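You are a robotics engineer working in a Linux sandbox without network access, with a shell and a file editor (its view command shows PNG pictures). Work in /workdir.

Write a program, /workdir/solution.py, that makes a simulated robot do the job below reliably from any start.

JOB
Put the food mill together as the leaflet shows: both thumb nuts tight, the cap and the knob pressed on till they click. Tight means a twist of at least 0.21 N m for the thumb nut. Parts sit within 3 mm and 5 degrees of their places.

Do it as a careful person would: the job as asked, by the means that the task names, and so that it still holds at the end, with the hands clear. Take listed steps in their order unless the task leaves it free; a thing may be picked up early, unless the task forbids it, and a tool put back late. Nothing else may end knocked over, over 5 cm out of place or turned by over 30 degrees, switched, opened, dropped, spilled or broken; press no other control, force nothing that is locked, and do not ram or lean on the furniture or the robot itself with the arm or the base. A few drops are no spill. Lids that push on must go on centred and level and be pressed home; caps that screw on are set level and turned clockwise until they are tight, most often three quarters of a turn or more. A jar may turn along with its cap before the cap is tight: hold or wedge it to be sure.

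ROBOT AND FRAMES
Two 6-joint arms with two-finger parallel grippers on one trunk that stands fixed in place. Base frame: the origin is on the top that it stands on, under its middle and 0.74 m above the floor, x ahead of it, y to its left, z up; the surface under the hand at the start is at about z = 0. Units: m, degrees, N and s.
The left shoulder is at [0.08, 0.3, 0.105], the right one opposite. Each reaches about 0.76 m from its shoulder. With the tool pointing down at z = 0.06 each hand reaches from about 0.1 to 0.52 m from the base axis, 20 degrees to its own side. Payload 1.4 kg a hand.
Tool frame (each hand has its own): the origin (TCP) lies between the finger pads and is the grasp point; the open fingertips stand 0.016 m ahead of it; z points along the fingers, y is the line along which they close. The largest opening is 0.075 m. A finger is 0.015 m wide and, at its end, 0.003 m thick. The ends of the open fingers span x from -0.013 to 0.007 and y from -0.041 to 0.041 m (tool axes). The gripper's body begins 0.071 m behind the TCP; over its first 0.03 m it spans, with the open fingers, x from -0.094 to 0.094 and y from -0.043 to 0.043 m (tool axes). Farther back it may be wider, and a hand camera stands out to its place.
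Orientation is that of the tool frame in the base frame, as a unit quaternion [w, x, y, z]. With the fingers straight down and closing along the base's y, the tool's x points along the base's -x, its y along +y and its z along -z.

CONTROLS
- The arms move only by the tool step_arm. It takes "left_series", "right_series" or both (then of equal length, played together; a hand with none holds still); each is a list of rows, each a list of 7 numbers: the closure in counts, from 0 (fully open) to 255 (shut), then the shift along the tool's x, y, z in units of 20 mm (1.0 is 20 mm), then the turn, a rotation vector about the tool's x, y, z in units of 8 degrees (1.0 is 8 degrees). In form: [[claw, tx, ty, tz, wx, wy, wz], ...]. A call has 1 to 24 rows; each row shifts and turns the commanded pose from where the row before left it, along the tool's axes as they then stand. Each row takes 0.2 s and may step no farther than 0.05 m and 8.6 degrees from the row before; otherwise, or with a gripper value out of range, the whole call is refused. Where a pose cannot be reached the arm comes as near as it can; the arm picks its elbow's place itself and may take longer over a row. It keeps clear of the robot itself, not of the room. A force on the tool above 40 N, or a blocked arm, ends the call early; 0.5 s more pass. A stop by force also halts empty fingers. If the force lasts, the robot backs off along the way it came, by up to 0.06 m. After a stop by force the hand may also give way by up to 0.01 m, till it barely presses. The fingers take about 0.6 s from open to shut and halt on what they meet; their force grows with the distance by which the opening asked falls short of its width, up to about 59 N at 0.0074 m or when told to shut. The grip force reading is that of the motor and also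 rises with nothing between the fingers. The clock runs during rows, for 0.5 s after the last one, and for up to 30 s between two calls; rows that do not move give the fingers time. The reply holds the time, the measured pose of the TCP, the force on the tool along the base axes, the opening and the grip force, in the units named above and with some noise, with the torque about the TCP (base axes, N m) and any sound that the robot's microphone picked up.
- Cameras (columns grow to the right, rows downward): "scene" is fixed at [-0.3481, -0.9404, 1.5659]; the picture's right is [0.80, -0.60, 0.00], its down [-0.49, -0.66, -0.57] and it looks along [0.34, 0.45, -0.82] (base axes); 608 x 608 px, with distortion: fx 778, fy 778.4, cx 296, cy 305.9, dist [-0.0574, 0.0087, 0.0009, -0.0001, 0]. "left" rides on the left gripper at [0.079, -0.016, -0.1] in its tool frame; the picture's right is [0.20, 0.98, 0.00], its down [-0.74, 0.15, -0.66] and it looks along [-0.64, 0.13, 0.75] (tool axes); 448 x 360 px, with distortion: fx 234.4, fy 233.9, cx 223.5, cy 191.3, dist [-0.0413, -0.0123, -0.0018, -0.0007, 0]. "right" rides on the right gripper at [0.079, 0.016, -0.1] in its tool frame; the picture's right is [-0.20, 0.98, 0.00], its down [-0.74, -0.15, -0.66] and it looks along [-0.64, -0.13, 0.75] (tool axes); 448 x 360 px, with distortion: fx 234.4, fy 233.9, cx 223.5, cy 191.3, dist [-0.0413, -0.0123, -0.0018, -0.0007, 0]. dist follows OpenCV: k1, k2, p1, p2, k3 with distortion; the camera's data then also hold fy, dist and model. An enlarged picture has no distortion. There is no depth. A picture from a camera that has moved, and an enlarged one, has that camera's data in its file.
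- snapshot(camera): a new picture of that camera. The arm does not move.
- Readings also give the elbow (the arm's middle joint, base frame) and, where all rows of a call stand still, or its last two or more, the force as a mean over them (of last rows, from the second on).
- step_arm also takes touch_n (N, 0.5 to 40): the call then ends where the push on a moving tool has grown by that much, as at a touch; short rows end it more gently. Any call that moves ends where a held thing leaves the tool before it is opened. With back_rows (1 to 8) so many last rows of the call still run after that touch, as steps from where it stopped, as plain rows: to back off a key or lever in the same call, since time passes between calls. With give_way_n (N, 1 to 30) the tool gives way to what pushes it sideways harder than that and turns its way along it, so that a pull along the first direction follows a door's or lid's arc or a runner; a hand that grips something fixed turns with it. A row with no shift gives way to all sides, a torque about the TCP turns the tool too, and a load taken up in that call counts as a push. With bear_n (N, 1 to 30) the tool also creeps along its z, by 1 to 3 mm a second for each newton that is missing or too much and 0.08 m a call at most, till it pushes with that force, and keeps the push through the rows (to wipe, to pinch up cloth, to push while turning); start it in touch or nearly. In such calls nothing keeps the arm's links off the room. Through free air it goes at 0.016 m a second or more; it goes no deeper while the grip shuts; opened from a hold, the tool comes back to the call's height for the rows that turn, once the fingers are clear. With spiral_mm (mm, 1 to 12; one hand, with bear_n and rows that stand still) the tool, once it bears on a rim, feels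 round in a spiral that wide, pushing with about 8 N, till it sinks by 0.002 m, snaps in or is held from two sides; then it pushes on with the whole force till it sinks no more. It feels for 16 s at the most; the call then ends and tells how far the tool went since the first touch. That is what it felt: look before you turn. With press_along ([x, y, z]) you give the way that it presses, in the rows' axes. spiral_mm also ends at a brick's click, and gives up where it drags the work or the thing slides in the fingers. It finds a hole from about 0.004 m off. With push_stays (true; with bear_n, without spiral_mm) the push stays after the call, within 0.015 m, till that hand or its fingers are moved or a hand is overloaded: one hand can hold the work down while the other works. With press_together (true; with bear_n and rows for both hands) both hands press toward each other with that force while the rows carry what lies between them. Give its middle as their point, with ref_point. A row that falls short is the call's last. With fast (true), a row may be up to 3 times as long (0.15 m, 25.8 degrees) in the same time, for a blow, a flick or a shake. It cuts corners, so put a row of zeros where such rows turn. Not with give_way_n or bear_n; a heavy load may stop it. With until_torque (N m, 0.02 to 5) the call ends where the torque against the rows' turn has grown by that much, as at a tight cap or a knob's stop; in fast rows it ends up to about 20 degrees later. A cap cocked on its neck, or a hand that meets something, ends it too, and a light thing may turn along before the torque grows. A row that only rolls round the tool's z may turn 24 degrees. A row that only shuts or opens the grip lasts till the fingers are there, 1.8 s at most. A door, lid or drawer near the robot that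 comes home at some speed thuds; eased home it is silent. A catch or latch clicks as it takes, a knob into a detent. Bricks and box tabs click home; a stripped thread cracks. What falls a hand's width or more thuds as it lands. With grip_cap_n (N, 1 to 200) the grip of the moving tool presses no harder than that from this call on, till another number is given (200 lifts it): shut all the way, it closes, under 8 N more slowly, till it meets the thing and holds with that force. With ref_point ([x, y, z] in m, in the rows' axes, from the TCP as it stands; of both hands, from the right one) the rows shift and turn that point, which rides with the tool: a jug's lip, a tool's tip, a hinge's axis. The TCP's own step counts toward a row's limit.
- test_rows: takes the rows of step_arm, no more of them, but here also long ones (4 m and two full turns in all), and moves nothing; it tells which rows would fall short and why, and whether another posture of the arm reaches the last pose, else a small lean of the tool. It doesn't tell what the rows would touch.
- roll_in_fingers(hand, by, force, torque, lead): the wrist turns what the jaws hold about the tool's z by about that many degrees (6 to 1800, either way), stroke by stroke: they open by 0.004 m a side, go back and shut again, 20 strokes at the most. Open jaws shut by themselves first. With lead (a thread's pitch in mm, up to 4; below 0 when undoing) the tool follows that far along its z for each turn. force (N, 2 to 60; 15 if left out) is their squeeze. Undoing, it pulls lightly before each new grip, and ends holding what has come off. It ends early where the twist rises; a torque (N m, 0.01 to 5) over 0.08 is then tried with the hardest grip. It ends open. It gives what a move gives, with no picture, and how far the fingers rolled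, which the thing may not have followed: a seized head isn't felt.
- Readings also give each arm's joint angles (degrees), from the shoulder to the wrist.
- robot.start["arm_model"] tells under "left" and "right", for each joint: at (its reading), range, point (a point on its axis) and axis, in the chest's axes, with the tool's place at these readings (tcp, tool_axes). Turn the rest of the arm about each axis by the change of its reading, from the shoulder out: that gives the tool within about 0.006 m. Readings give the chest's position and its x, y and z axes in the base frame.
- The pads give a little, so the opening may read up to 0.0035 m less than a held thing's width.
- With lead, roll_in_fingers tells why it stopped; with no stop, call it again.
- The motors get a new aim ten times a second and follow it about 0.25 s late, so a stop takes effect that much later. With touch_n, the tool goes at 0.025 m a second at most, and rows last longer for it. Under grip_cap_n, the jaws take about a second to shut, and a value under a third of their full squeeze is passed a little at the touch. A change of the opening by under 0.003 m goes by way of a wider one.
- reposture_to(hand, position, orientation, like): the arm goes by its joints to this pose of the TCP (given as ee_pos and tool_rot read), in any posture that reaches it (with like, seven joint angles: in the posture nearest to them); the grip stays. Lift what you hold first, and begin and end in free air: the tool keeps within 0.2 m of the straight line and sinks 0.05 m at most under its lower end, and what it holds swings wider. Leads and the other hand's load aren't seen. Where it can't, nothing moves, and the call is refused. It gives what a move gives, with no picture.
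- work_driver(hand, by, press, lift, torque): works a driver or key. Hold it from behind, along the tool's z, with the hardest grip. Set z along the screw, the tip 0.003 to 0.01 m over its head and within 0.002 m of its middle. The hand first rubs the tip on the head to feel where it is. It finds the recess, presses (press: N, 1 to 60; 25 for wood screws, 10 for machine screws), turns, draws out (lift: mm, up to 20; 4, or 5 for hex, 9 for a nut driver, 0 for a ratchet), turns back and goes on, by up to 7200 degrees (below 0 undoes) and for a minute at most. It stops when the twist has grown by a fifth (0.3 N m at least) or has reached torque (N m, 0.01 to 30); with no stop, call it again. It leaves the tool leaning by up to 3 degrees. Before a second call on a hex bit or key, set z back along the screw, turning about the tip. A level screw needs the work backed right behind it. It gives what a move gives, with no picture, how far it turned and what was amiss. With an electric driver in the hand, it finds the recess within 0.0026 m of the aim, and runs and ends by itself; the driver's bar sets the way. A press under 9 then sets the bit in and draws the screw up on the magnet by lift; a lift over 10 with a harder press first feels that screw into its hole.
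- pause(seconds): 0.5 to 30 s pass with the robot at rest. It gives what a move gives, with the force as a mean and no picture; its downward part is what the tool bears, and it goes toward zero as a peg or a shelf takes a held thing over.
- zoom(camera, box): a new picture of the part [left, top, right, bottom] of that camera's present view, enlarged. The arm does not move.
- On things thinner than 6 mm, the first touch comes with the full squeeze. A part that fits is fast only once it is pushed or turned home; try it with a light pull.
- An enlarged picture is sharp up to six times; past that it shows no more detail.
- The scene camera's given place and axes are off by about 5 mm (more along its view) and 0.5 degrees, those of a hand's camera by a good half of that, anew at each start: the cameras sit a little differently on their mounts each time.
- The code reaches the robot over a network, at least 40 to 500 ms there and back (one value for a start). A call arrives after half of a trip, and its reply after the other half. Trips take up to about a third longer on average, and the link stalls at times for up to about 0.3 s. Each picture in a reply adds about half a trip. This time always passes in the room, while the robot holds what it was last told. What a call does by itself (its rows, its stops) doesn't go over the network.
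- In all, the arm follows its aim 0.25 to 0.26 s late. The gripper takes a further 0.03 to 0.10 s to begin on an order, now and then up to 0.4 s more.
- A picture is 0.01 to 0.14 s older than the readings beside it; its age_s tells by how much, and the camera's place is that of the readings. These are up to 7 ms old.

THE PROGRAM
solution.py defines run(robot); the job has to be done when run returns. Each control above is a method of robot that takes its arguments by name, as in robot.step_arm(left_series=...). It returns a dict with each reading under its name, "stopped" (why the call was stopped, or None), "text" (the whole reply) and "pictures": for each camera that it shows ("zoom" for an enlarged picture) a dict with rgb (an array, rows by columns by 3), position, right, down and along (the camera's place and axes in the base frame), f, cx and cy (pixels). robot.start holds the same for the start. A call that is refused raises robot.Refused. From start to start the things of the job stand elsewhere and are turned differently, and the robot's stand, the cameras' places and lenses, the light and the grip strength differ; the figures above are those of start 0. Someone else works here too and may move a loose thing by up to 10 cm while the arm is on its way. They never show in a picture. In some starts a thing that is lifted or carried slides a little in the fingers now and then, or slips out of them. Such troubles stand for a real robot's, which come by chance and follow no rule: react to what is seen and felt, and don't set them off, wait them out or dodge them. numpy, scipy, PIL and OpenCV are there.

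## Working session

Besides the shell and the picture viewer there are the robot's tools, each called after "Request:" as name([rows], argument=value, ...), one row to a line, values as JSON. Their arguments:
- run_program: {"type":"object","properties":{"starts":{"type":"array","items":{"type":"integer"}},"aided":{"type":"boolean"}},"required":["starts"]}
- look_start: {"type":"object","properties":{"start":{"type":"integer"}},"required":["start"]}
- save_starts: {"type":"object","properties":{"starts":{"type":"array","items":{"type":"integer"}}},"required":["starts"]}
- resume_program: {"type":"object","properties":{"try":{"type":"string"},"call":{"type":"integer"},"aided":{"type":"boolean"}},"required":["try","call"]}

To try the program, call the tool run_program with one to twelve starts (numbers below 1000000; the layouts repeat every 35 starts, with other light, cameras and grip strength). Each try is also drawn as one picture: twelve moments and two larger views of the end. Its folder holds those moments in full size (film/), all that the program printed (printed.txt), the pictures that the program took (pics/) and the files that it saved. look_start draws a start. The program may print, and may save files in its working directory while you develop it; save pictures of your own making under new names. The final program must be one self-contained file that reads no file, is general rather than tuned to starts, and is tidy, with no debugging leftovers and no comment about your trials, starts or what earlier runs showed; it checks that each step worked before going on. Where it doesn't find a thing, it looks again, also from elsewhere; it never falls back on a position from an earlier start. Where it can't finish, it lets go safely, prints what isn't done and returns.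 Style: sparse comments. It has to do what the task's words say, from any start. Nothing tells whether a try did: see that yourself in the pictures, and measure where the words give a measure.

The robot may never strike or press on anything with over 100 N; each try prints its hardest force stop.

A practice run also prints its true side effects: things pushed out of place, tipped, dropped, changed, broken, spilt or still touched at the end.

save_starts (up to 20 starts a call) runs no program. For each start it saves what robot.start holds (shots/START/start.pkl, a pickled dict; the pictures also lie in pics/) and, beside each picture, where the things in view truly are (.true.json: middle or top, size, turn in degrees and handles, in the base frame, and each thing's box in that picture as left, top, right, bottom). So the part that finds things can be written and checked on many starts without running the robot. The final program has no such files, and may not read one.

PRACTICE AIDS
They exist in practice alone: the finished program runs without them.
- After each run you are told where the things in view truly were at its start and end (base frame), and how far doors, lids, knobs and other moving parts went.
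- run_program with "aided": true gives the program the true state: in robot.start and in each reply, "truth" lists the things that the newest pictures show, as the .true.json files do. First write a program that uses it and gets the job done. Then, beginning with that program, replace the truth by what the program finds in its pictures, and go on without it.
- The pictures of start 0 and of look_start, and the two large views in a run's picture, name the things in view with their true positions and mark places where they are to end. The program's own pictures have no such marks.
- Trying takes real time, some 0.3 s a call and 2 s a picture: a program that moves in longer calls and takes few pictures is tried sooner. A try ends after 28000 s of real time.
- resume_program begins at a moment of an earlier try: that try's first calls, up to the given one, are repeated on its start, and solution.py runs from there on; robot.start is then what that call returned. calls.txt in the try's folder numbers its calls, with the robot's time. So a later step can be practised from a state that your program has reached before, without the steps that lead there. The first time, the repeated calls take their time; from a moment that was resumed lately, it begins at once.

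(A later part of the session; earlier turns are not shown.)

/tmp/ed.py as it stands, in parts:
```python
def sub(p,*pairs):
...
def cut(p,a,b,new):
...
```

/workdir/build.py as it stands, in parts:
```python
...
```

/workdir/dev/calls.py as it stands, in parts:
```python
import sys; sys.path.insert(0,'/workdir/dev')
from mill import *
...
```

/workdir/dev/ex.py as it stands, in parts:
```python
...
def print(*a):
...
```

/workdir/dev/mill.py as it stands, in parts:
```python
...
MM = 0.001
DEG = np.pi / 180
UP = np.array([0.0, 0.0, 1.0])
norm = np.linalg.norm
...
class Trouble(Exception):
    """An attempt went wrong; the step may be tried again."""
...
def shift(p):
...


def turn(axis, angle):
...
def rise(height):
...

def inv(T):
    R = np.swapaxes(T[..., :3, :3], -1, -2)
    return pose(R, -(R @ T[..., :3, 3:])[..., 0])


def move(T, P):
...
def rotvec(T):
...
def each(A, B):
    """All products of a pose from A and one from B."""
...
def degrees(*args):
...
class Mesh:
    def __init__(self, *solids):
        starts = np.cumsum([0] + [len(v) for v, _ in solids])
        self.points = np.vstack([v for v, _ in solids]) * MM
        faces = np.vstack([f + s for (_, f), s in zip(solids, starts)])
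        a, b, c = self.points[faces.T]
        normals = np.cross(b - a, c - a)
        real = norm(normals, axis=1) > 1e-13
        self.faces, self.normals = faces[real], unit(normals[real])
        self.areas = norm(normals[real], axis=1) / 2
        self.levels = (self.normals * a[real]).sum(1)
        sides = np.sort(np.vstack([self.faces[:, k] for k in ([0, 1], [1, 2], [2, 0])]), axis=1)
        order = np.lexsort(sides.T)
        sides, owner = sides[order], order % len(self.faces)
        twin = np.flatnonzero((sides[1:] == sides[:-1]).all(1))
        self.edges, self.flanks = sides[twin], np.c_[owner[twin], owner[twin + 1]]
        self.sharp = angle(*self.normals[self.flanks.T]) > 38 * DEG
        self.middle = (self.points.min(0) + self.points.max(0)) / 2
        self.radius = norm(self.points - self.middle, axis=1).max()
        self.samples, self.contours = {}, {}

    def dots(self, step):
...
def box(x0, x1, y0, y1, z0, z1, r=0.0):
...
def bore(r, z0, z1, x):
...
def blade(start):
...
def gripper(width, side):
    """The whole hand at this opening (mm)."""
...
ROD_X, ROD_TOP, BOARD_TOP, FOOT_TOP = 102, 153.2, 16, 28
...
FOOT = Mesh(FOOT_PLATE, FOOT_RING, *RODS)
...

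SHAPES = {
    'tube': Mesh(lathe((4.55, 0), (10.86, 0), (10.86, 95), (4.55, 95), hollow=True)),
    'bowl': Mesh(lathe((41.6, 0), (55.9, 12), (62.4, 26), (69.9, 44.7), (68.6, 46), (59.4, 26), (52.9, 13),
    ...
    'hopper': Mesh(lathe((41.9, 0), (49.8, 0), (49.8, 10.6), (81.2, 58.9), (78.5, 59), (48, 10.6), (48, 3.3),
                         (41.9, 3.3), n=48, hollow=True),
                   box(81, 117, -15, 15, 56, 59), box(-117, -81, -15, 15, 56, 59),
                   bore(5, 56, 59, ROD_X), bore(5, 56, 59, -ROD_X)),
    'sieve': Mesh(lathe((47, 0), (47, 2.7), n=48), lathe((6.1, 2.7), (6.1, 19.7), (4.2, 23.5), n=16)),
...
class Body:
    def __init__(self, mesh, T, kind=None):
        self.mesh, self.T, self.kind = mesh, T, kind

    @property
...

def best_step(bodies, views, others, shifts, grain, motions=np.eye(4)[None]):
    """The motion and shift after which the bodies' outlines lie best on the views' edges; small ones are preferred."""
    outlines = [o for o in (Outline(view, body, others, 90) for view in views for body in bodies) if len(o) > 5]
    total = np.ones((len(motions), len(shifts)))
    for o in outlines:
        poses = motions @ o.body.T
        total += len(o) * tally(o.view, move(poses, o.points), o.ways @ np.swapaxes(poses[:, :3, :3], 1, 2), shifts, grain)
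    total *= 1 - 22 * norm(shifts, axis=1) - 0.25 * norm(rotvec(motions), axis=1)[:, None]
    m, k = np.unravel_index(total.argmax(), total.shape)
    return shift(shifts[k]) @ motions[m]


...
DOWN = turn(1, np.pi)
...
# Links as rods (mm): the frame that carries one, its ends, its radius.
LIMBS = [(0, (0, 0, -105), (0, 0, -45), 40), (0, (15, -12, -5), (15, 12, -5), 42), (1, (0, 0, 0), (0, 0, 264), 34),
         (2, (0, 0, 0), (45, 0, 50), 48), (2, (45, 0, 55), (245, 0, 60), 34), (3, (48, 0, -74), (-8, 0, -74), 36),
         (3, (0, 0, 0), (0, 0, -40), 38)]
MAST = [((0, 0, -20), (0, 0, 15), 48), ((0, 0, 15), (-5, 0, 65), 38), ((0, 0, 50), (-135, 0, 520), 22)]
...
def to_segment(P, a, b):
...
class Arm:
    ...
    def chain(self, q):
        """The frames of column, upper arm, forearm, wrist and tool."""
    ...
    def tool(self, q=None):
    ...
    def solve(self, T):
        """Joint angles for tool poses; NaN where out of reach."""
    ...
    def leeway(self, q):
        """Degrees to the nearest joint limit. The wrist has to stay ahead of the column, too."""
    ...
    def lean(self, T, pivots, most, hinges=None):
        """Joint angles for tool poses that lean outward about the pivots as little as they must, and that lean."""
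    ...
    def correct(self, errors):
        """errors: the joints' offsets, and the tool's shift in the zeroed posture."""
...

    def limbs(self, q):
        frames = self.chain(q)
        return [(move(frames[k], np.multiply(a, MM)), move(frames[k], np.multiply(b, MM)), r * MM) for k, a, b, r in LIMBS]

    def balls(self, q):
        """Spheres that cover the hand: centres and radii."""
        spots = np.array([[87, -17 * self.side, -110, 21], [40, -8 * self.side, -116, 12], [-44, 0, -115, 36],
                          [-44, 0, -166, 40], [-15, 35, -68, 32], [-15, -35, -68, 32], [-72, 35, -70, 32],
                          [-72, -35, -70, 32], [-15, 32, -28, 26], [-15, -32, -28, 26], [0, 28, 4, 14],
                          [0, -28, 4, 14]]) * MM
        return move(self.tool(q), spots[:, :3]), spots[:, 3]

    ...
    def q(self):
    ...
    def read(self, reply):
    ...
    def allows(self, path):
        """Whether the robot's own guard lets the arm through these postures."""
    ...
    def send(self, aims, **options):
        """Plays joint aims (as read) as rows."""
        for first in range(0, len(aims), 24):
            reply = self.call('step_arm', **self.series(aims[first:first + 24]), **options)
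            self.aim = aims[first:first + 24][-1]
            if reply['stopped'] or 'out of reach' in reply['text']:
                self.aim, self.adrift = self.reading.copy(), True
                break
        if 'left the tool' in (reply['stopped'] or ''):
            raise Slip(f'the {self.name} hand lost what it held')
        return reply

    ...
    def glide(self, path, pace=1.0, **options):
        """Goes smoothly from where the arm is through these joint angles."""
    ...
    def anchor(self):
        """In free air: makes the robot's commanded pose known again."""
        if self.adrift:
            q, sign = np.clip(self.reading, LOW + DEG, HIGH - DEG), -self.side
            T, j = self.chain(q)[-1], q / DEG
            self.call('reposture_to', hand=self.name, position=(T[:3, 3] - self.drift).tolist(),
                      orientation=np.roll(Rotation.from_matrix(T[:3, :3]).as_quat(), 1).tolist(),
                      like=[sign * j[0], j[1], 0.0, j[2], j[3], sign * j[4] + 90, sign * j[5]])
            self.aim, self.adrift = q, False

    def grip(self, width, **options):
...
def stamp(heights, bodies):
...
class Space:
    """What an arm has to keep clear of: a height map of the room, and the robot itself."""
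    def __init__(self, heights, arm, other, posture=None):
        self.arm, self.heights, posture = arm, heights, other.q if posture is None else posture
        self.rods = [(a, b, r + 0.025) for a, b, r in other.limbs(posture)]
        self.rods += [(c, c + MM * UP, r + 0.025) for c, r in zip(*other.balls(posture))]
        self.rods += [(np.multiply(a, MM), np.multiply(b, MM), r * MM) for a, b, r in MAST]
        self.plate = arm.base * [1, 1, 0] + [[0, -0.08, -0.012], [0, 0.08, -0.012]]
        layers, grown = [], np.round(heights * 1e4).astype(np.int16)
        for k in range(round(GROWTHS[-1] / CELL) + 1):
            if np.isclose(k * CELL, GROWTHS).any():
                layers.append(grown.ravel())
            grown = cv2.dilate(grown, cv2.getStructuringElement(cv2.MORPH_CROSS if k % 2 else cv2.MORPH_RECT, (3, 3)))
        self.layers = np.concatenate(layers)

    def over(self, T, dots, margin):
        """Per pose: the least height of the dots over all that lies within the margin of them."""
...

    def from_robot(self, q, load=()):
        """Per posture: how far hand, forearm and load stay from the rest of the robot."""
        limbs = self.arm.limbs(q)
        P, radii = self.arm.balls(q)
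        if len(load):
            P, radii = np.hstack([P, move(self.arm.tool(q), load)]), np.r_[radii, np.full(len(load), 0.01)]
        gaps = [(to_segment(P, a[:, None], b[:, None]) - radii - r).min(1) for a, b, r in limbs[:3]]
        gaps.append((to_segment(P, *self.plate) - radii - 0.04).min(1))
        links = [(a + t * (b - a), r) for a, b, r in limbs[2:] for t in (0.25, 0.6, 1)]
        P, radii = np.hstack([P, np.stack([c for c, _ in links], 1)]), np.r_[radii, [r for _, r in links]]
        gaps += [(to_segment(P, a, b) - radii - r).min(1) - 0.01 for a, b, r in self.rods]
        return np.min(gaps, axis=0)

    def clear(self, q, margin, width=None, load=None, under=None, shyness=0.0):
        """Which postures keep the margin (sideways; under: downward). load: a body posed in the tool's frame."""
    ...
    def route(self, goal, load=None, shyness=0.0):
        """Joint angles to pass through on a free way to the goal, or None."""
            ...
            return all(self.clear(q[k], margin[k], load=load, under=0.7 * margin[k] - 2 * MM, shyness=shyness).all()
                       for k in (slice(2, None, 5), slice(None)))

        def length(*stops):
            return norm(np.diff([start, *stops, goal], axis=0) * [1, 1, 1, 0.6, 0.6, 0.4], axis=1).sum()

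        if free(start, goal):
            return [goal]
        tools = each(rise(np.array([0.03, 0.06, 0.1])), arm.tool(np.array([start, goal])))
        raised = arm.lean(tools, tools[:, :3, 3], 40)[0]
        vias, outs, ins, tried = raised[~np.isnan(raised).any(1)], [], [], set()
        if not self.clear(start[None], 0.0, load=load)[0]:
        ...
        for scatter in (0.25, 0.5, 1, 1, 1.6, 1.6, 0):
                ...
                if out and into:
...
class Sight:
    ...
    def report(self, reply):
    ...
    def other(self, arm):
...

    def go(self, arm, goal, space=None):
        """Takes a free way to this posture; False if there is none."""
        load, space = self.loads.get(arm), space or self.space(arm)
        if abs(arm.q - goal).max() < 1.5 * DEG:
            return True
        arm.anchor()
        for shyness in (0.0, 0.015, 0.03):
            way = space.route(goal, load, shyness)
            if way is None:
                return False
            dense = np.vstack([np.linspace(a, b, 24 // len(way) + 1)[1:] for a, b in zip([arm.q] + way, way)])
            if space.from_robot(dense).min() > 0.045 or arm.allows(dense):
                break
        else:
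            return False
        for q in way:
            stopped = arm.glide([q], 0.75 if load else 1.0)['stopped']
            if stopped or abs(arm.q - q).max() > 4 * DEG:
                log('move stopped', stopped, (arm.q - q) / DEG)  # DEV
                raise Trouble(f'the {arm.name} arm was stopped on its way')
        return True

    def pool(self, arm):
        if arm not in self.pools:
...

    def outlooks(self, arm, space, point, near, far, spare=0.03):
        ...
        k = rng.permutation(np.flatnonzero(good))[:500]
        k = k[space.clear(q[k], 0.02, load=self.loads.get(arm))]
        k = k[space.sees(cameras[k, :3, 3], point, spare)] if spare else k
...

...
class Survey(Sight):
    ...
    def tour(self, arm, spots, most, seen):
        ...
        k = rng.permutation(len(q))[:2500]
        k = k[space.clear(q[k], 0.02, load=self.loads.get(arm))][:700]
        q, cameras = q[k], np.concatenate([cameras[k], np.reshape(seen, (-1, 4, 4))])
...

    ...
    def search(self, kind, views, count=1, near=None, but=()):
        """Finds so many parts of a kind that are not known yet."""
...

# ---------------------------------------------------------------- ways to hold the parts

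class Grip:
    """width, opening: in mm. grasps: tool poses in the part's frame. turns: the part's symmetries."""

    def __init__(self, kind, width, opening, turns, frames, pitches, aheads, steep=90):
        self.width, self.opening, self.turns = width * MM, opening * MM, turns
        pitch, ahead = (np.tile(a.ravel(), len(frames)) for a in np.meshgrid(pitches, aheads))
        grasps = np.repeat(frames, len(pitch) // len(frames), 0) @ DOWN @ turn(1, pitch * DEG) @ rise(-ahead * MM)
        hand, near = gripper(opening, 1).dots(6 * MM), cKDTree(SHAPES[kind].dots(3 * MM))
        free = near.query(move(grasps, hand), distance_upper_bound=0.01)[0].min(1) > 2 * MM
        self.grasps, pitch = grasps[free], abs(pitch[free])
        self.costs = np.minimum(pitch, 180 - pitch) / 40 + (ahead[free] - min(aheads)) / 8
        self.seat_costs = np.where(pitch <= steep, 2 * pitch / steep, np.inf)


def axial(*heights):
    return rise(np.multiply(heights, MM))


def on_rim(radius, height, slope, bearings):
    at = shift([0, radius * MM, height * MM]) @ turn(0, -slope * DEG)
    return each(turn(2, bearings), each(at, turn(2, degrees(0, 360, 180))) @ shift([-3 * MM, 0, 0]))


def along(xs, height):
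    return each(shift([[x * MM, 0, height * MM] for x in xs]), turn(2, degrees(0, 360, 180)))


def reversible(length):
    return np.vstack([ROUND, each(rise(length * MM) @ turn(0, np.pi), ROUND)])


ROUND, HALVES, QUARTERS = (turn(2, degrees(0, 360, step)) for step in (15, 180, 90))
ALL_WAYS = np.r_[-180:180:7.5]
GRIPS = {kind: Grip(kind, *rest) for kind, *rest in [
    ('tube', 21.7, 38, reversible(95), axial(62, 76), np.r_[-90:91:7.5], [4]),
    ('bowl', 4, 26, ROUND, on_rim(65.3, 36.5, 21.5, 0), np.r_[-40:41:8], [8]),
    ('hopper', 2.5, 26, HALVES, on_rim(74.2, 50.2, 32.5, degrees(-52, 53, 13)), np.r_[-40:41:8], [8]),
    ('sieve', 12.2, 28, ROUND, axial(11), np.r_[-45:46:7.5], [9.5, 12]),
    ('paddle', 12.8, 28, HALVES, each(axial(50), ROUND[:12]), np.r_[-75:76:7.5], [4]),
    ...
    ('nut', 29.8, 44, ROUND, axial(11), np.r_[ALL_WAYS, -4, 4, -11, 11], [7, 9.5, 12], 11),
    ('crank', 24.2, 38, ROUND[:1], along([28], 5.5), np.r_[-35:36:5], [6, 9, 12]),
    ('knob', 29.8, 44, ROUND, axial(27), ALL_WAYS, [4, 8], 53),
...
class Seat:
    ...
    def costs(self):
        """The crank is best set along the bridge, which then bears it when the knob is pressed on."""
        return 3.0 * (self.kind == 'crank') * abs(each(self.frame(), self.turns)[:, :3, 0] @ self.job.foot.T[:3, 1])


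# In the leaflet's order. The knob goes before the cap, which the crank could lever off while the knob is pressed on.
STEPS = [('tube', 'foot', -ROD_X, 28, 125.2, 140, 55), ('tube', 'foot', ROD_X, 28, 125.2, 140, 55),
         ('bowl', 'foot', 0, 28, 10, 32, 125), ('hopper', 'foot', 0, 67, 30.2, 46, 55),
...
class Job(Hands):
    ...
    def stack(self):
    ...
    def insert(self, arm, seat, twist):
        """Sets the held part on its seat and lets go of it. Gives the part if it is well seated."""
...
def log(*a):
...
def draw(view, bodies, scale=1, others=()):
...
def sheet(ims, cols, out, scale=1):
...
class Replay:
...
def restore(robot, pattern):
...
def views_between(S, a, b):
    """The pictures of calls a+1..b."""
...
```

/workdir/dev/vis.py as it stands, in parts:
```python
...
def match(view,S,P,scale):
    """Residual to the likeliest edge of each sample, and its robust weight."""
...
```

View /tmp/v.jpg

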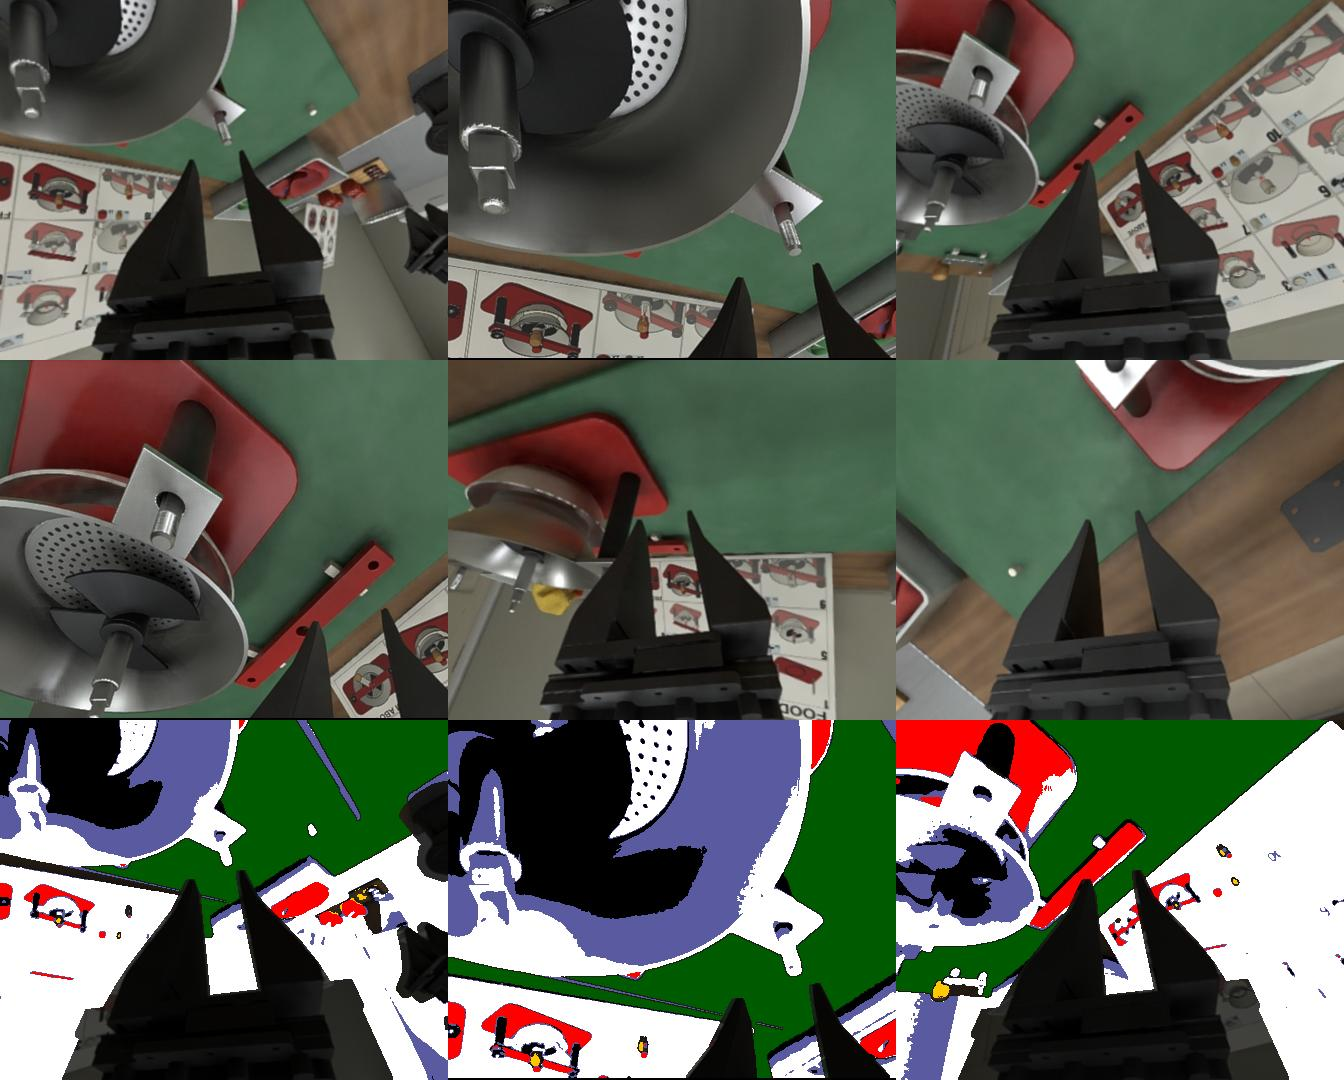

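```bash
cd /workdir && cp -r src /tmp/src018 && cat > /tmp/e1.py <<'E'
exec(open('/tmp/ed.py').read())
sub('10_geo.py',("""def inv(T):
    R =""","""def inv(T):
    if T.ndim == 2:
        return np.linalg.inv(T)
    R ="""))
sub('20_shapes.py',("""        self.samples, self.contours = {}, {}
""","""        self.heart = self.areas @ self.points[self.faces].mean(1) / self.areas.sum()
        self.samples, self.contours = {}, {}
"""),("""
SHAPES = {""","""EARS = box(81, 117, -15, 15, 56, 59), box(-117, -81, -15, 15, 56, 59), bore(5, 56, 59, ROD_X), bore(5, 56, 59, -ROD_X)
TRIMS = {'hopper': Mesh(*EARS), 'paddle': Mesh(blade(0), blade(180))}     # what shows the spin of a round part

SHAPES = {"""),("""n=48, hollow=True),
                   box(81, 117, -15, 15, 56, 59), box(-117, -81, -15, 15, 56, 59),
                   bore(5, 56, 59, ROD_X), bore(5, 56, 59, -ROD_X)),""","n=48, hollow=True), *EARS),"))
sub('30_vision.py',("""def best_step(bodies, views, others, shifts, grain, motions=np.eye(4)[None]):""","""def best_step(bodies, views, others, shifts, grain, motions=np.eye(4)[None], caution=1.0):"""),
("total *= 1 - 22 * norm(shifts, axis=1) - 0.25 * norm(rotvec(motions), axis=1)[:, None]","total *= 1 - caution * (22 * norm(shifts, axis=1) + 0.25 * norm(rotvec(motions), axis=1)[:, None])"))
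cut('40_arm.py',"        spots = np.array([[87","        return move(self.tool(q), spots","""        half = np.array([[-4, 54, -64, 16], [-73, 39, -67, 36], [-4, 42, -27, 17], [0, 37, 10, 12]])
        spots = np.vstack([[80, -20 * self.side, -109, 21], [40, -10 * self.side, -112, 12], [-40, 0, -117, 38],
                           [-44, 0, -166, 40], half, half * [1, -1, 1, 1]]) * MM
""")
sub('40_arm.py',("(0, (0, 0, -105), (0, 0, -45), 40), (0, (15, -12, -5), (15, 12, -5), 42), (1, (0, 0, 0), (0, 0, 264), 34),",
 "(0, (0, 0, -100), (0, 0, -50), 33), (0, (21, -1, -2), (21, 1, -2), 43), (1, (0, 0, 30), (0, 0, 264), 38),"),
("""    def limbs(self, q):
        frames = self.chain(q)
        return [(move(frames[k], np.multiply(a, MM)), move(frames[k], np.multiply(b, MM)), r * MM) for k, a, b, r in LIMBS]
""","""    def limbs(self, q):
        frames = self.chain(q)
        return [(move(frames[k], np.multiply(a, MM)), move(frames[k], np.multiply(b, MM)), r * MM) for k, a, b, r in LIMBS]

    def pedestal(self):
        \"\"\"The rod around the arm's foot plate that the robot's own guard keeps the hands out of.\"\"\"
        return (*(self.base + self.drift + np.array([[5, -74, -62], [5, 74, -62]]) * MM), 33 * MM)
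"""))
sub('50_space.py',("""        self.plate = arm.base * [1, 1, 0] + [[0, -0.08, -0.012], [0, 0.08, -0.012]]
""","""        self.rods.append(other.pedestal())
"""))
cut('50_space.py',"    def from_robot(","        links = [","""    def from_robot(self, q, load=()):
        \"\"\"Per posture: how far hand, forearm and load stay from the rest of the robot.\"\"\"
        arm, as_read = self.arm, q - self.arm.offset
        P, radii = arm.balls(as_read)
        gaps = [(to_segment(P, a[..., None, :], b[..., None, :]) - radii - r).min(1)
                for a, b, r in arm.limbs(as_read)[:3] + [arm.pedestal()]]
        limbs, P = arm.limbs(q), arm.balls(q)[0]
        if len(load):
            dots = move(arm.tool(q), load)
            gaps += [(to_segment(dots, a[:, None], b[:, None]) - r - 0.005).min(1) for a, b, r in limbs[:3]]
            P, radii = np.hstack([P, dots]), np.r_[radii, np.full(len(load), 0.01)]
""")
sub('50_space.py',("""        tools = each(rise(np.array([0.03, 0.06, 0.1])), arm.tool(np.array([start, goal])))
""","""        tools = arm.tool(np.array([start, goal]))
        tools = np.vstack([each(rise(np.array([0.03, 0.06, 0.1])), tools), tools @ rise(-0.05)])
"""))
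cut('60_sight.py',"    def go(self","    def pool(",'''    def go(self, arm, goal, space=None):
        """Takes a free way to this posture; False if there is none."""
        load, space = self.loads.get(arm), space or self.space(arm)
        for shyness in (0.003, 0.012, 0.02, 0.03):
            if abs(arm.q - goal).max() < 1.5 * DEG:
                return True
            arm.anchor()
            way = space.route(goal, load, shyness)
            if way is None:
                return False
            dense = np.vstack([np.linspace(a, b, 24 // len(way) + 1)[1:] for a, b in zip([arm.q] + way, way)])
            if (space.from_robot(dense).min() > 0.035 or arm.allows(dense)) and all(self.reach(arm, q) for q in way):
                return True
        return False

    def reach(self, arm, q):
        """One leg of a way; False if the robot's own guard ends it early."""
        if arm.glide([q], 0.75 if arm in self.loads else 1.0)['stopped']:
            raise Trouble(f'the {arm.name} arm met something on its way')
        log('fell short', (arm.q - q) / DEG) if arm.adrift or abs(arm.q - q).max() > 4 * DEG else None  # DEV
        return not arm.adrift and norm(arm.balls(arm.q)[0] - arm.balls(q)[0], axis=1).max() < 0.025

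''')
sub('90_job.py',("return 3.0 * (self.kind == 'crank')","return 15.0 * (self.kind == 'crank')"))
cut('90_job.py',"STEPS = [","         ('crank'","""STEPS = [('tube', 'foot', -ROD_X, 28.5, 124.7, 140, 55), ('tube', 'foot', ROD_X, 28.5, 124.7, 140, 55),
         ('bowl', 'foot', 0, 29.2, 9, 31, 125), ('hopper', 'foot', 0, 68.7, 28.5, 45, 55),
         ('sieve', 'hopper', 0, 3, 12, 70, 95), ('paddle', 'sieve', 0, 3, 20.5, 68, 95),
         ('bush', 'paddle', 0, 25.3, 62, 74, 55), ('bridge', 'foot', 0, 127.2, 26, 46, 55),
         ('nut', 'foot', -ROD_X, 137.4, 15.8, 31, 45), ('nut', 'foot', ROD_X, 137.4, 15.8, 31, 45),
""")
E
python /tmp/e1.py && grep -n "out of reach" -r runs/018_start5/printed.txt | head -2; cat > /tmp/a.py <<'E'
import sys; sys.path.insert(0,'/workdir/dev')
from mill import *
import re,collections
c=collections.Counter()
for s in (1,3,4,5,6,8,9):
    R=Replay(f'018_start{s}')
    for k,(n,a,d) in enumerate(R.calls):
        if n in('step_arm','reposture_to') and not isinstance(d,str):
            for l in d['text'].split('\n'):
                if not re.match(r'(time_s|left_|right_|chest)',l): c[re.sub(r'[-\d.]+','N',l)[:230]]+=1
for k,v in c.most_common(30): print(v,k)
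E
python /tmp/a.py
```

```text
2809 right joints allow a turn about the tool's z of: [N, N]
713 left joints allow a turn about the tool's z of: [N, N]
456 stops so far: N, the hardest at N N
8 stopped in row N (right hand): the torque grew by the amount asked; the commanded pose is now the measured one
5 heard: snap
5 right hand out of reach, approached as far as the arm can: row N (row N: the arm would meet the robot's body; short by N m and N degrees)
4 stopped in row N (right hand): the held thing left the tool; the commanded pose is now the measured one
4 stopped in row N (right hand): the force on the tool passed its limit at N N (the readings are from after the stop); the commanded pose is now the measured one
1 stopped in row N (left hand): the torque grew by the amount asked; the commanded pose is now the measured one
1 heard: thud
1 right hand out of reach, approached as far as the arm can: row N (row N: joint N at its end (N is at the shoulder); short by N m and N degrees)
1 the left forearm leant on something, up to N N
```

```bash
cd /workdir && cat > /tmp/a.py <<'E'
import sys; sys.path.insert(0,'/workdir/dev')
from mill import *
import re
for s in (1,3,4,5,6,8,9):
    R=Replay(f'018_start{s}')
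    for k,(n,a,d) in enumerate(R.calls):
        if n in('step_arm','reposture_to') and not isinstance(d,str):
            for l in d['text'].split('\n'):
                if re.search('leant|passed its limit|out of reach',l):
                    h='left' if 'left_series' in a else 'right'; print(s,k+1,l[:150],d[h+'_ee_pos'],np.round(d[h+'_joint angles']),len(a[h+'_series']))
E
python /tmp/a.py
```

```text
3 440 right hand out of reach, approached as far as the arm can: row 7 (row 7: joint 4 at its end (1 is at the shoulder); short by 0.003 m and 0.0 degrees) [0.2203, -0.3291, 0.2065] [-46. -25.   0. 111.  87.  52. -11.] 7
5 654 stopped in row 2 (right hand): the force on the tool passed its limit at 40 N (the readings are from after the stop); the commanded pose is now the me [0.2627, -0.2694, 0.1376] [ -0.   3.   0. 102.  85.  82.  12.] 24
5 657 stopped in row 2 (right hand): the force on the tool passed its limit at 42 N (the readings are from after the stop); the commanded pose is now the me [0.2624, -0.2697, 0.1385] [  0.   1.   0. 103.  84.  83.  12.] 24
5 660 stopped in row 2 (right hand): the force on the tool passed its limit at 41 N (the readings are from after the stop); the commanded pose is now the me [0.2623, -0.2693, 0.1385] [  1.   1.   0. 103.  84.  84.  12.] 24
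5 930 right hand out of reach, approached as far as the arm can: row 12 (row 12: the arm would meet the robot's body; short by 0.001 m and 4.0 degrees) [0.1196, -0.0985, 0.1352] [ 75. -49.   0. 140.  43.  90.  -4.] 24
6 393 right hand out of reach, approached as far as the arm can: row 1 (row 1: the arm would meet the robot's body; short by 0.004 m and 3.0 degrees) [0.181, -0.2093, 0.1548] [ 71. -50.   0. 133.  67. 122.   2.] 24
6 395 right hand out of reach, approached as far as the arm can: row 1 (row 1: the arm would meet the robot's body; short by 0.003 m and 3.0 degrees) [0.181, -0.2093, 0.1548] [ 72. -50.   0. 133.  67. 122.   2.] 24
6 397 right hand out of reach, approached as far as the arm can: row 1 (row 1: the arm would meet the robot's body; short by 0.004 m and 3.0 degrees) [0.181, -0.2093, 0.1548] [ 72. -50.   0. 133.  67. 122.   2.] 24
6 425 right hand out of reach, approached as far as the arm can: row 1 (row 1: the arm would meet the robot's body; short by 0.004 m and 1.0 degrees) [0.1846, -0.2143, 0.1655] [ 72. -55.   0. 134.  66. 123.  -4.] 6
9 70 the left forearm leant on something, up to 7 N [0.0824, -0.1204, 0.1972] [103.  19.   0.  76.  64. 121. -61.] 9
9 634 stopped in row 2 (right hand): the force on the tool passed its limit at 40 N (the readings are from after the stop); the commanded pose is now the me [0.3942, -0.7063, 0.017] [-57.  63.   0.  34.  80.  84. 100.] 2
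```

```bash
cd /workdir && python build.py lib && cat > /tmp/a.py <<'E'
import sys; sys.path.insert(0,'/workdir/dev')
from mill import *
R=Replay('018_start9'); S,=restore(R,'018_start9/cp_*_step0.pkl'); L=S.arms[0]
for k in range(64,75):
    n,a,d=R.calls[k-1]
    if n=='step_arm': S.report(d); print(k,list(a)[0],np.round(L.q/DEG),np.round(S.arms[1].q/DEG),np.round(Space(S.clutter,L,S.arms[1]).from_robot(L.q[None])/MM),L.force)
    else: print(k,n)
print(L.offset/DEG,L.drift)
V=views_between(S,0,100); p=np.array([-.08,0,.33]); c=[]
for v in V:
    if not v.arm: c.append(v)
ims=[]
for v in c[:1]:
    b=S.zoom
    im=draw(v,[S.mast]+v.screens,2); ims.append(im[200:900,0:800])
sheet(ims,1,'/tmp/v.jpg')
E
python /tmp/a.py
```

```text
2392 lines
64 left_series [-45.  32.  52.  69.   3. 105.] [-26. -38. 112.  81.  -1.   3.] [191.] [-3.   2.6 -1.9]
65 snapshot
66 test_rows
67 test_rows
68 test_rows
69 left_series [-75.  23.  67.  72. -15.  78.] [-26. -38. 112.  81.  -1.   3.] [72.] [ 0.5 -1.7  0.2]
70 left_series [-103.   20.   77.   63.  -31.   60.] [-25. -38. 112.  81.  -1.   3.] [-4.] [-0.7 -5.   2. ]
71 snapshot
72 test_rows
73 left_series [  2. -28. 106.  77.  -6.  11.] [-26. -38. 112.  81.  -1.   3.] [60.] [ 1.3 -1.2  2.6]
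74 left_series [ 25. -39. 113.  80.  -1.  -0.] [-26. -38. 112.  81.  -1.   3.] [41.] [ 2.2 -2.2  1.5]
[ 0.158  0.597  0.774 -1.781  0.274 -1.413] [-0.005  0.001  0.004]
```

View /tmp/v.jpg

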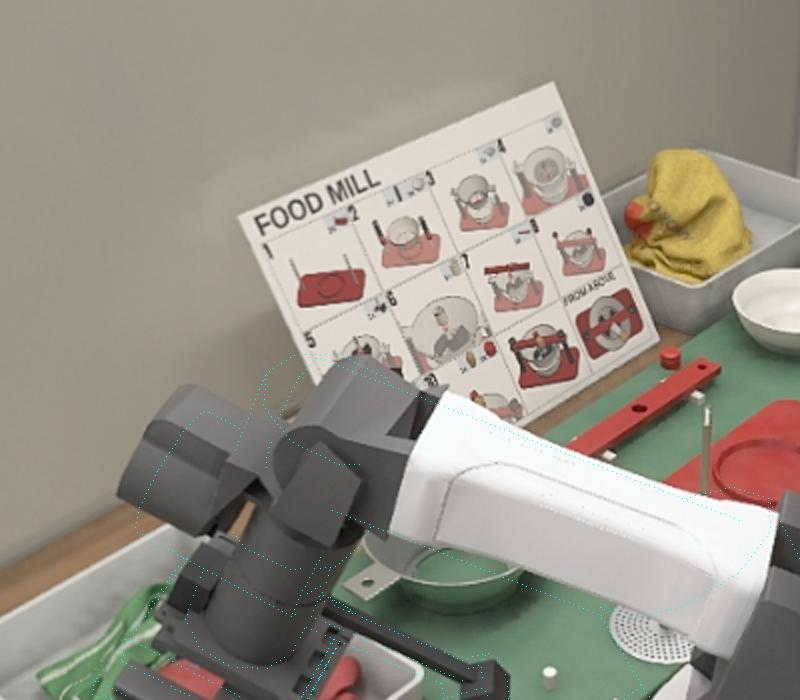

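```bash
cd /workdir && cat > /tmp/a.py <<'E'
import sys; sys.path.insert(0,'/workdir/dev')
from mill import *
R=Replay('018_start9'); S,=restore(R,'018_start9/cp_*_step0.pkl'); L=S.arms[0]
S.report(R.calls[69][2]); sp=Space(S.clutter,L,S.arms[1]); q=L.q[None]
limbs=L.limbs(q); P,rad=L.balls(q)
links = [(a + t * (b - a), r) for a, b, r in limbs[2:] for t in (0.25, 0.6, 1)]
P, rad = np.hstack([P, np.stack([c for c, _ in links], 1)]), np.r_[rad, [r for _, r in links]]
for i,(a,b,r) in enumerate(sp.rods):
    g=(to_segment(P,a,b)-rad-r)[0]
    if g.min()<.05: print(i,len(sp.rods),a,b,g.argmin(),len(g),P[0,g.argmin()],g.min())
print([f[:3,3] for f in L.chain(L.q)])
E
python /tmp/a.py
```

```text
2 23 [ 0.063 -0.305  0.128] [-0.067 -0.243  0.312] 5 27 [-0.006 -0.159  0.251] 0.00599687102899564
3 23 [-0.067 -0.243  0.312] [-0.04  -0.256  0.373] 5 27 [-0.006 -0.159  0.251] 0.01173979683827868
21 23 [0.   0.   0.05] [-0.135  0.     0.52 ] 23 27 [-0.032 -0.067  0.314] 0.021451939260882076
[array([0.055, 0.301, 0.109]), array([0.05 , 0.282, 0.109]), array([0.03 , 0.194, 0.358]), array([-0.028, -0.05 ,  0.387]), array([ 0.076, -0.123,  0.194])]
```

```bash
cd /workdir && cat > /tmp/e2.py <<'E'
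exec(open('/tmp/ed.py').read())
sub('50_space.py',("self.rods += [(np.multiply(a, MM), np.multiply(b, MM), r * MM) for a, b, r in MAST]","self.rods += [(np.multiply(a, MM), np.multiply(b, MM), max(r, 42) * MM) for a, b, r in MAST]"))
sub('60_sight.py',("k = k[space.clear(q[k], 0.02, load=self.loads.get(arm))]","k = k[space.clear(q[k], 0.02, load=self.loads.get(arm), shyness=0.006)]"))
sub('70_survey.py',("k = k[space.clear(q[k], 0.02, load=self.loads.get(arm))][:700]","k = k[space.clear(q[k], 0.02, load=self.loads.get(arm), shyness=0.012)][:700]"))
sub('30_vision.py',("""    def __init__(self, mesh, T, kind=None):
        self.mesh, self.T, self.kind = mesh, T, kind
""","""    def __init__(self, mesh, T, kind=None, grip=None):
        self.mesh, self.T, self.kind, self.grip = mesh, T, kind, grip
"""))
open('/workdir/src/80_grips.py','w').write('''

# ---------------------------------------------------------------- ways to hold the parts

class Grip:
    """A family of grasps (tool poses in the part's frame). Lengths are given in mm and angles in degrees.

    steep: the largest pitch at which the part can be set on its seat. hinge: the part's axis to tip it about.
    """

    def __init__(self, kind, width, opening, frames, pitches, aheads, steep=90, hinge=1, askew=False):
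        self.kind, self.width, self.opening, self.hinge, self.askew = kind, width * MM, opening * MM, hinge, askew
        pitch, ahead = (np.tile(a.ravel(), len(frames)) for a in np.meshgrid(pitches, aheads))
        grasps = np.repeat(frames, len(pitch) // len(frames), 0) @ DOWN @ turn(1, pitch * DEG) @ rise(-ahead * MM)
        hand, near = gripper(opening, 1).dots(6 * MM), cKDTree(SHAPES[kind].dots(3 * MM))
        free = near.query(move(grasps, hand), distance_upper_bound=0.01)[0].min(1) > 2 * MM
        self.grasps, pitch = grasps[free], abs(pitch[free])
        self.costs = np.minimum(pitch, 180 - pitch) / 40 + (ahead[free] - min(aheads)) / 8 + 8 * askew * abs(self.grasps[:, 2, 1])
        self.seat_costs = np.where(pitch <= steep, 2 * pitch / steep, np.inf)

    def holds(self, width):
        return max(self.width - 5 * MM, 1.1 * MM) < width < self.width + (3.5 + 7 * self.askew) * MM

    def only(self, chosen):
        few = copy.copy(self)
        few.grasps = self.grasps[chosen]
        return few


def axial(*heights):
    return rise(np.multiply(heights, MM))


def on_rim(radius, height, slope, bearings):
    at = shift([0, radius * MM, height * MM]) @ turn(0, -slope * DEG)
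    return each(turn(2, bearings), each(at, HALVES) @ shift([-3 * MM, 0, 0]))


def along(xs, height, rolls=(0,)):
    return each(shift([[x * MM, 0, height * MM] for x in xs]), each(turn(0, np.multiply(rolls, DEG)), HALVES))


def askew(height):
    return axial(height) @ turn(0, np.array([-25, -13, 13, 25]) * DEG)


def reversible(turns, length):
    return np.vstack([turns, each(rise(length * MM) @ turn(0, np.pi), turns)])


ROUND, HALVES, QUARTERS = (turn(2, degrees(0, 360, step)) for step in (15, 180, 90))
ALL_WAYS = np.r_[-180:180:7.5]
UNROUND = {'hopper': HALVES, 'paddle': HALVES, 'bridge': reversible(HALVES, 10), 'crank': ROUND[:1]}
SYMMETRIES = {**dict.fromkeys(SHAPES, ROUND), 'tube': reversible(ROUND, 95), 'bush': reversible(ROUND, 27), **UNROUND}
GRIPS = {kind: Grip(kind, *rest) for kind, *rest in [
    ('tube', 21.7, 38, axial(62, 76), np.r_[-90:91:7.5], [4]),
    ('bowl', 4, 26, on_rim(65.3, 36.5, 21.5, 0), np.r_[-40:41:8], [8]),
    ('hopper', 2.5, 26, on_rim(74.2, 50.2, 32.5, degrees(-52, 53, 13)), np.r_[-40:41:8], [8]),
    ('sieve', 12.2, 28, axial(11), np.r_[-45:46:7.5], [9.5, 12]),
    ('paddle', 12.8, 28, each(axial(50), ROUND[:12]), np.r_[-75:76:7.5], [4]),
    ('bush', 23.8, 38, axial(15), np.r_[-90:91:7.5], [4, 7, 10]),
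    ('bridge', 27.7, 44, along([0, -25, 25], 5), np.r_[-35:36:5], [5, 8, 13]),
    ('nut', 29.8, 44, axial(11), np.r_[ALL_WAYS, -4, 4, -11, 11], [7, 9.5, 12], 11),
    ('crank', 24.2, 38, along([28], 5.5), np.r_[-35:36:5], [6, 9, 12.5]),
    ('knob', 29.8, 44, axial(27), ALL_WAYS, [4, 8], 53),
    ('cap', 21.8, 36, axial(8), ALL_WAYS, [8, 10, 12.5], 53)]}
# Grips that only serve to set a part down again: out of a tight spot, or right side up.
MAKESHIFTS = [
    Grip('bush', 23.8, 42, askew(15), ALL_WAYS[::2], [8, 12], askew=True),
    Grip('nut', 29.8, 44, askew(11), ALL_WAYS[::2], [11, 14], askew=True),
    Grip('knob', 29.8, 46, askew(27), ALL_WAYS[::2], [8, 12], askew=True),
    Grip('cap', 21.8, 37, askew(9), ALL_WAYS[::2], [12, 14.5], askew=True),
    Grip('sieve', 2.7, 20, shift([37 * MM, 0, 1.35 * MM]) @ turn(1, np.pi / 2) @ QUARTERS[1::2], np.r_[-45:46:9], [7]),
    Grip('bridge', 10, 28, along([-25, 25], 5, [-90, 90]), np.r_[-30:31:10], [6], hinge=0),
    Grip('crank', 10.9, 28, along([28], 5.5, [-90, 90]), np.r_[-30:31:10], [7], hinge=0),
    Grip('crank', 24.2, 38, along([28], 5.5, [180]), np.r_[-40:41:10], [7, 11], hinge=0)]
# From how far tipped a part that is let go falls onto its base (degrees).
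RIGHTING = dict(tube=0, bowl=0, hopper=0, sieve=60, paddle=0, bush=20, bridge=52, nut=20, crank=50, knob=15, cap=24)


def equivalents(part):
    T = part.T
    if part.kind not in UNROUND and abs(T[2, 2]) < 0.99:
        T = T @ turn(2, np.arctan2(T[2, 1], T[2, 0]))
    return each(T, SYMMETRIES[part.kind])


def rate(space, grip, poses, travel=0.012, most_lean=6, wary=None):
    """Per pose of a part and grasp: how awkward it is to hold it there and raise it; inf where that cannot be done."""
    arm, bridge = space.arm, grip.kind == 'bridge'
    tools, pivots = each(poses, grip.grasps), np.repeat(poses, len(grip.grasps), 0)
    q, costs, k = np.zeros((len(tools), 6)), np.zeros(len(tools)), np.flatnonzero(tools[:, 2, 2] < -0.4)
    q[k] = arm.solve(tools[k])
    k = k[arm.leeway(q[k]) > 1]
    gaps = space.from_robot(q[k])
    costs[k] = 60 * np.maximum(0.04 - gaps, 0) + 400 * np.maximum(0.012 - gaps, 0)
    k, hand, narrow = k[gaps > 2 * MM], arm.hand(grip.opening).dots(9 * MM), grip.width + (7 + 3 * grip.askew) * MM
    k = k[space.over(tools[k], arm.hand(narrow).dots(9 * MM), 2 * MM) > MM]
    for stop, most, weight in ((rise(travel + 3 * MM) @ tools, most_lean, 0.5), (tools @ rise(-0.02), 12, 0),
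                               (tools @ rise(-0.045), 20, 0)):
        about = pivots[k, :3, 3] + travel * UP if weight else stop[k, :3, 3]
        there, leans = arm.lean(stop[k], about, most, pivots[k, :3, 0] if weight and bridge else None)
        ok = np.isfinite(leans)
        ok[ok] = space.clear(there[ok], 2 * MM, narrow, under=MM)
        k = k[ok]
        costs[k] += weight * leans[ok] + 2 / (2 + arm.leeway(there[ok]))
    costs[k] += 8 / (2 + arm.leeway(q[k])) + abs(q[k, 4:]) @ [0.8, 0.3]
    costs[k] += 25 * np.maximum(norm(tools[k, :2, 3] - arm.base[:2], axis=1) - 0.45, 0)
    for margin, penalty in ((2, 2.5), (4, 1.2), (6, 0.6), (10, 0.3)):
        costs[k] += penalty * (space.over(tools[k], hand, margin * MM) < MM)
    if wary:
        costs[k] += 100 * np.maximum(-wary.over(tools[k], hand, 4 * MM), 0)
    out = np.full(len(tools), np.inf)
    out[k] = costs[k]
    return out.reshape(len(poses), -1)
''')
E
python /tmp/e2.py && python build.py lib && cat > /tmp/a.py <<'E'
import sys; sys.path.insert(0,'/workdir/dev')
import mill; from mill import *
S,V=pickle.load(open('/tmp/u15.pkl','rb')); S.foot.mesh=FOOT
H=stamp(S.floor,[S.foot]); print([(g.kind,len(g.grasps)) for g in MAKESHIFTS])
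for a in S.arms: a.hands={}
arm=S.arms[1]; sps=[Space(H,a,S.other(a),S.other(a).parked) for a in S.arms]; g=np.random.default_rng(0)
for kind in ('nut','cap','bush','knob'):
  m=SHAPES[kind]
  for tilt in (0,90 if kind!='knob' else 79,180):
    out=[]
    for trial in range(14):
        e=np.r_[g.normal(0,[.7,.9,1.1,2,2,2.7])*DEG*.8,g.normal(0,2*MM,3)]; arm.correct(e)
        b=g.uniform(-70,70)*DEG; r=.072+min(m.radius,.015)*.8+.004*(abs(b)>.7); p=[.06+r*np.cos(b),-.3+r*np.sin(b),0]
        T=shift(p)@turn(2,g.uniform(0,7))@turn(1,tilt*DEG)@shift(-m.middle); T=rise(-move(T,m.points)[:,2].min())@T
        part=Body(m,T,kind); st=equivalents(part)
        c=[min(rate(s,G,st,tr,12).min() for s in sps) for G,tr in ((GRIPS[kind],.03),(GRIPS[kind],.012),([x for x in MAKESHIFTS if x.kind==kind][0],.012))]
        out.append(f'{b/DEG:.0f}:'+'/'.join(f'{x:.0f}' if np.isfinite(x) else '-' for x in c))
    print(kind,tilt,' '.join(out),flush=True)
E
time timeout 550 python /tmp/a.py
```

```text
2420 lines
[('bush', 192), ('nut', 192), ('knob', 192), ('cap', 192), ('sieve', 22), ('bridge', 52), ('crank', 25), ('crank', 36)]
nut 0 61:-/5/3 -66:-/-/- -16:-/-/- 13:-/-/- -62:-/-/4 -28:-/-/6 69:3/3/4 -54:-/-/6 45:2/2/2 16:7/7/7 -10:-/-/- 8:8/8/6 -13:-/-/- 28:3/3/5
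nut 90 -32:-/-/8 64:-/-/- 9:-/-/- 13:-/-/3 -61:-/-/- -60:3/3/6 -57:-/-/- 14:-/-/- 53:2/2/2 -54:5/5/7 67:-/5/- -57:8/7/4 56:-/-/6 -9:-/-/-
nut 180 27:7/7/- 54:5/4/- -36:-/-/- -22:-/-/- -55:-/-/- -64:-/-/- 36:3/3/- -57:-/-/- 10:-/-/- 11:-/-/- -30:-/-/- -34:-/-/- 53:3/3/- -40:-/-/-
cap 0 11:8/8/7 16:4/4/6 -2:-/-/- -8:-/-/- -25:-/-/7 52:2/2/2 -13:-/-/- -46:-/-/3 -31:-/-/- 12:-/-/- -26:-/-/- -69:-/-/- 35:2/2/4 -66:-/-/-
cap 90 -7:-/-/- 49:2/2/2 -19:7/7/- 23:-/-/- 50:2/2/3 68:-/-/- 14:-/-/5 16:-/-/- 32:-/-/- -42:-/-/7 -51:-/-/- 44:-/-/3 15:6/6/5 -21:-/-/-
cap 180 69:-/-/- -45:-/-/10 -11:10/10/9 -38:-/-/- -6:-/-/11 18:6/6/6 29:4/4/6 5:-/-/7 48:2/2/6 62:5/4/6 20:6/6/- -2:-/-/8 -8:-/-/- 50:5/5/-
bush 0 24:2/2/2 -46:-/-/6 61:-/-/6 26:2/2/3 -17:7/7/7 -61:-/-/- 9:9/9/7 53:2/2/2 -23:-/-/7 -9:-/-/- 60:-/-/6 34:-/6/9 45:2/2/2 -25:-/-/9
bush 90 -63:-/-/6 -4:-/-/- 27:-/-/4 47:-/-/- -18:-/-/- 57:-/-/- -25:-/-/- 55:-/-/- -45:-/-/5 6:12/11/- -27:-/-/- 67:-/-/- -21:-/-/- 60:-/-/-
bush 180 22:-/4/3 36:5/5/3 -5:-/10/10 36:6/5/4 54:3/3/2 -58:-/-/2 33:2/2/3 43:2/2/2 39:2/2/2 -65:-/-/5 -65:-/-/- 56:-/5/6 -31:-/-/11 55:3/3/2
knob 0 31:-/5/2 -63:-/-/- -52:-/-/7 25:2/2/2 -19:12/-/5 41:5/5/4 44:2/2/3 22:3/3/2 -13:8/8/4 -43:-/-/3 -35:-/-/7 -47:-/-/4 67:-/-/- 37:2/2/2
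knob 79 -13:-/-/- -37:-/-/- 14:12/12/5 44:3/3/11 4:-/-/- 30:-/-/4 -54:-/-/- 31:-/-/7 39:-/-/- -21:-/-/- 24:-/-/- -39:-/-/6 11:8/8/- 23:6/6/5
knob 180 -24:-/-/7 58:2/2/2 7:-/-/- 26:5/3/3 18:-/9/5 35:4/4/3 -61:-/-/2 -33:-/-/- 67:-/-/- -61:-/-/4 45:2/2/2 64:-/-/- 62:2/2/2 69:-/5/3
real	1m12.556s
user	1m12.169s
sys	0m0.327s
```

```bash
cd /workdir && cat > /tmp/a.py <<'E'
import sys; sys.path.insert(0,'/workdir/dev')
import mill; from mill import *
S,V=pickle.load(open('/tmp/u15.pkl','rb')); S.foot.mesh=FOOT
H=stamp(S.floor,[S.foot])
for a in S.arms: a.hands={}
arm=S.arms[1]; sp=Space(H,arm,S.arms[0],S.arms[0].parked); g=np.random.default_rng(0)
print(S.foot.T[:3,3])
m=SHAPES['nut']
for trial in range(14):
    e=np.r_[g.normal(0,[.7,.9,1.1,2,2,2.7])*DEG*.8,g.normal(0,2*MM,3)]; arm.correct(e)
    b=g.uniform(-70,70)*DEG; r=.084+.004*(abs(b)>.7); p=[.06+r*np.cos(b),-.3+r*np.sin(b),.011]
    Y,P,R=[x.ravel() for x in np.meshgrid(degrees(0,360,7.5),degrees(-45,61,7.5),degrees(-36,37,6),indexing='ij')]
    T=shift(p)@turn(2,Y)@turn(0,R)@DOWN@turn(1,P)@rise(-0.009-0.016*abs(np.sin(R)))
    q=arm.solve(T); ok=arm.leeway(q)>1; ok[ok]=sp.over(T[ok],arm.hand(.04).dots(9*MM),2*MM)>MM
    q,T,Y,P,R=q[ok],T[ok],Y[ok],P[ok],R[ok]; gap=sp.from_robot(q)
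    s=''
    for rr in (0,12,24,36):
        k=np.flatnonzero(abs(abs(R/DEG)-rr)<1); 
        if len(k): j=k[gap[k].argmax()]; s+=f' | {gap[j]/MM:4.0f} p{P[j]/DEG:3.0f} q6 {q[j,5]/DEG:4.0f}'
    print(f'{b/DEG:4.0f}',np.round(arm.drift/MM),np.round(e[:6]/DEG),s)
E
time timeout 550 python /tmp/a.py
```

```text
[ 0.257 -0.264 -0.   ]
  61 [ 6. -2. -0.] [ 0. -0.  1.  0. -1.  1.]  |    8 p 15 q6   24 |   11 p 15 q6   33 |    6 p  0 q6   49
 -11 [-11.  -3.  -6.] [-0.  0. -2. -0. -2. -2.]  |  -10 p-15 q6   30 |   -1 p  0 q6   25 |  -14 p  0 q6  -39
  21 [-2.  3.  2.] [-0.  1. -1.  1.  1.  0.]  |    6 p  7 q6   19 |   11 p  7 q6   29 |    9 p  0 q6   38
 -20 [ 2.  3. -0.] [-1. -0. -0.  1.  0.  1.]  |  -10 p  7 q6  -29 |   -2 p  0 q6   26 |    4 p  0 q6  -47
  47 [13. 10. 13.] [-1.  1.  1.  1.  0. -1.]  |    9 p 15 q6   21 |   16 p 15 q6   28 |    2 p  0 q6   43
 -63 [ 5. -6. -8.] [ 0. -1. -0.  1. -2.  1.]  |   -7 p 22 q6  -25 |   -2 p 15 q6  -32 |   -2 p  0 q6  -46
 -55 [6. 6. 3.] [-0. -1.  2. -1.  1. -1.]  |   -1 p 30 q6   -0 |    9 p 15 q6  -38 |   10 p  0 q6  -51
  -0 [-2. 12.  6.] [ 0.  0.  1. -1.  3. -3.]  |  -12 p-15 q6   22 |   -3 p  0 q6   20 |   -5 p  0 q6   27
  66 [-7. -5. -4.] [ 0. -0. -0. -2. -2.  1.]  |    6 p 15 q6   24 |    6 p 15 q6   32 |    8 p  0 q6   52
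 -37 [-6. -1.  3.] [-0.  1. -0. -1.  0.  2.]  |   -6 p 15 q6  -28 |    4 p 15 q6  -33 |    3 p  0 q6  -46
 -66 [-9.  6.  0.] [ 0.  1. -0. -2.  1. -3.]  |   -3 p 22 q6  -31 |    4 p 15 q6  -36 |   10 p  0 q6  -51
 -10 [4. 8. 2.] [-0.  0. -0.  0.  1. -2.]  |  -15 p-15 q6   22 |   -6 p  0 q6   21 |   -8 p  0 q6  -44
  43 [-12.  -2.   4.] [ 0.  1.  0. -2. -0. -2.]  |   16 p 15 q6   20 |   26 p 15 q6   25 |   14 p  0 q6   39
  49 [13.  4. -4.] [-1.  0.  0.  2. -0.  2.]  |    9 p 15 q6   21 |   14 p 15 q6   31 |    3 p  0 q6   49
real	0m9.004s
user	0m8.745s
sys	0m0.257s
```

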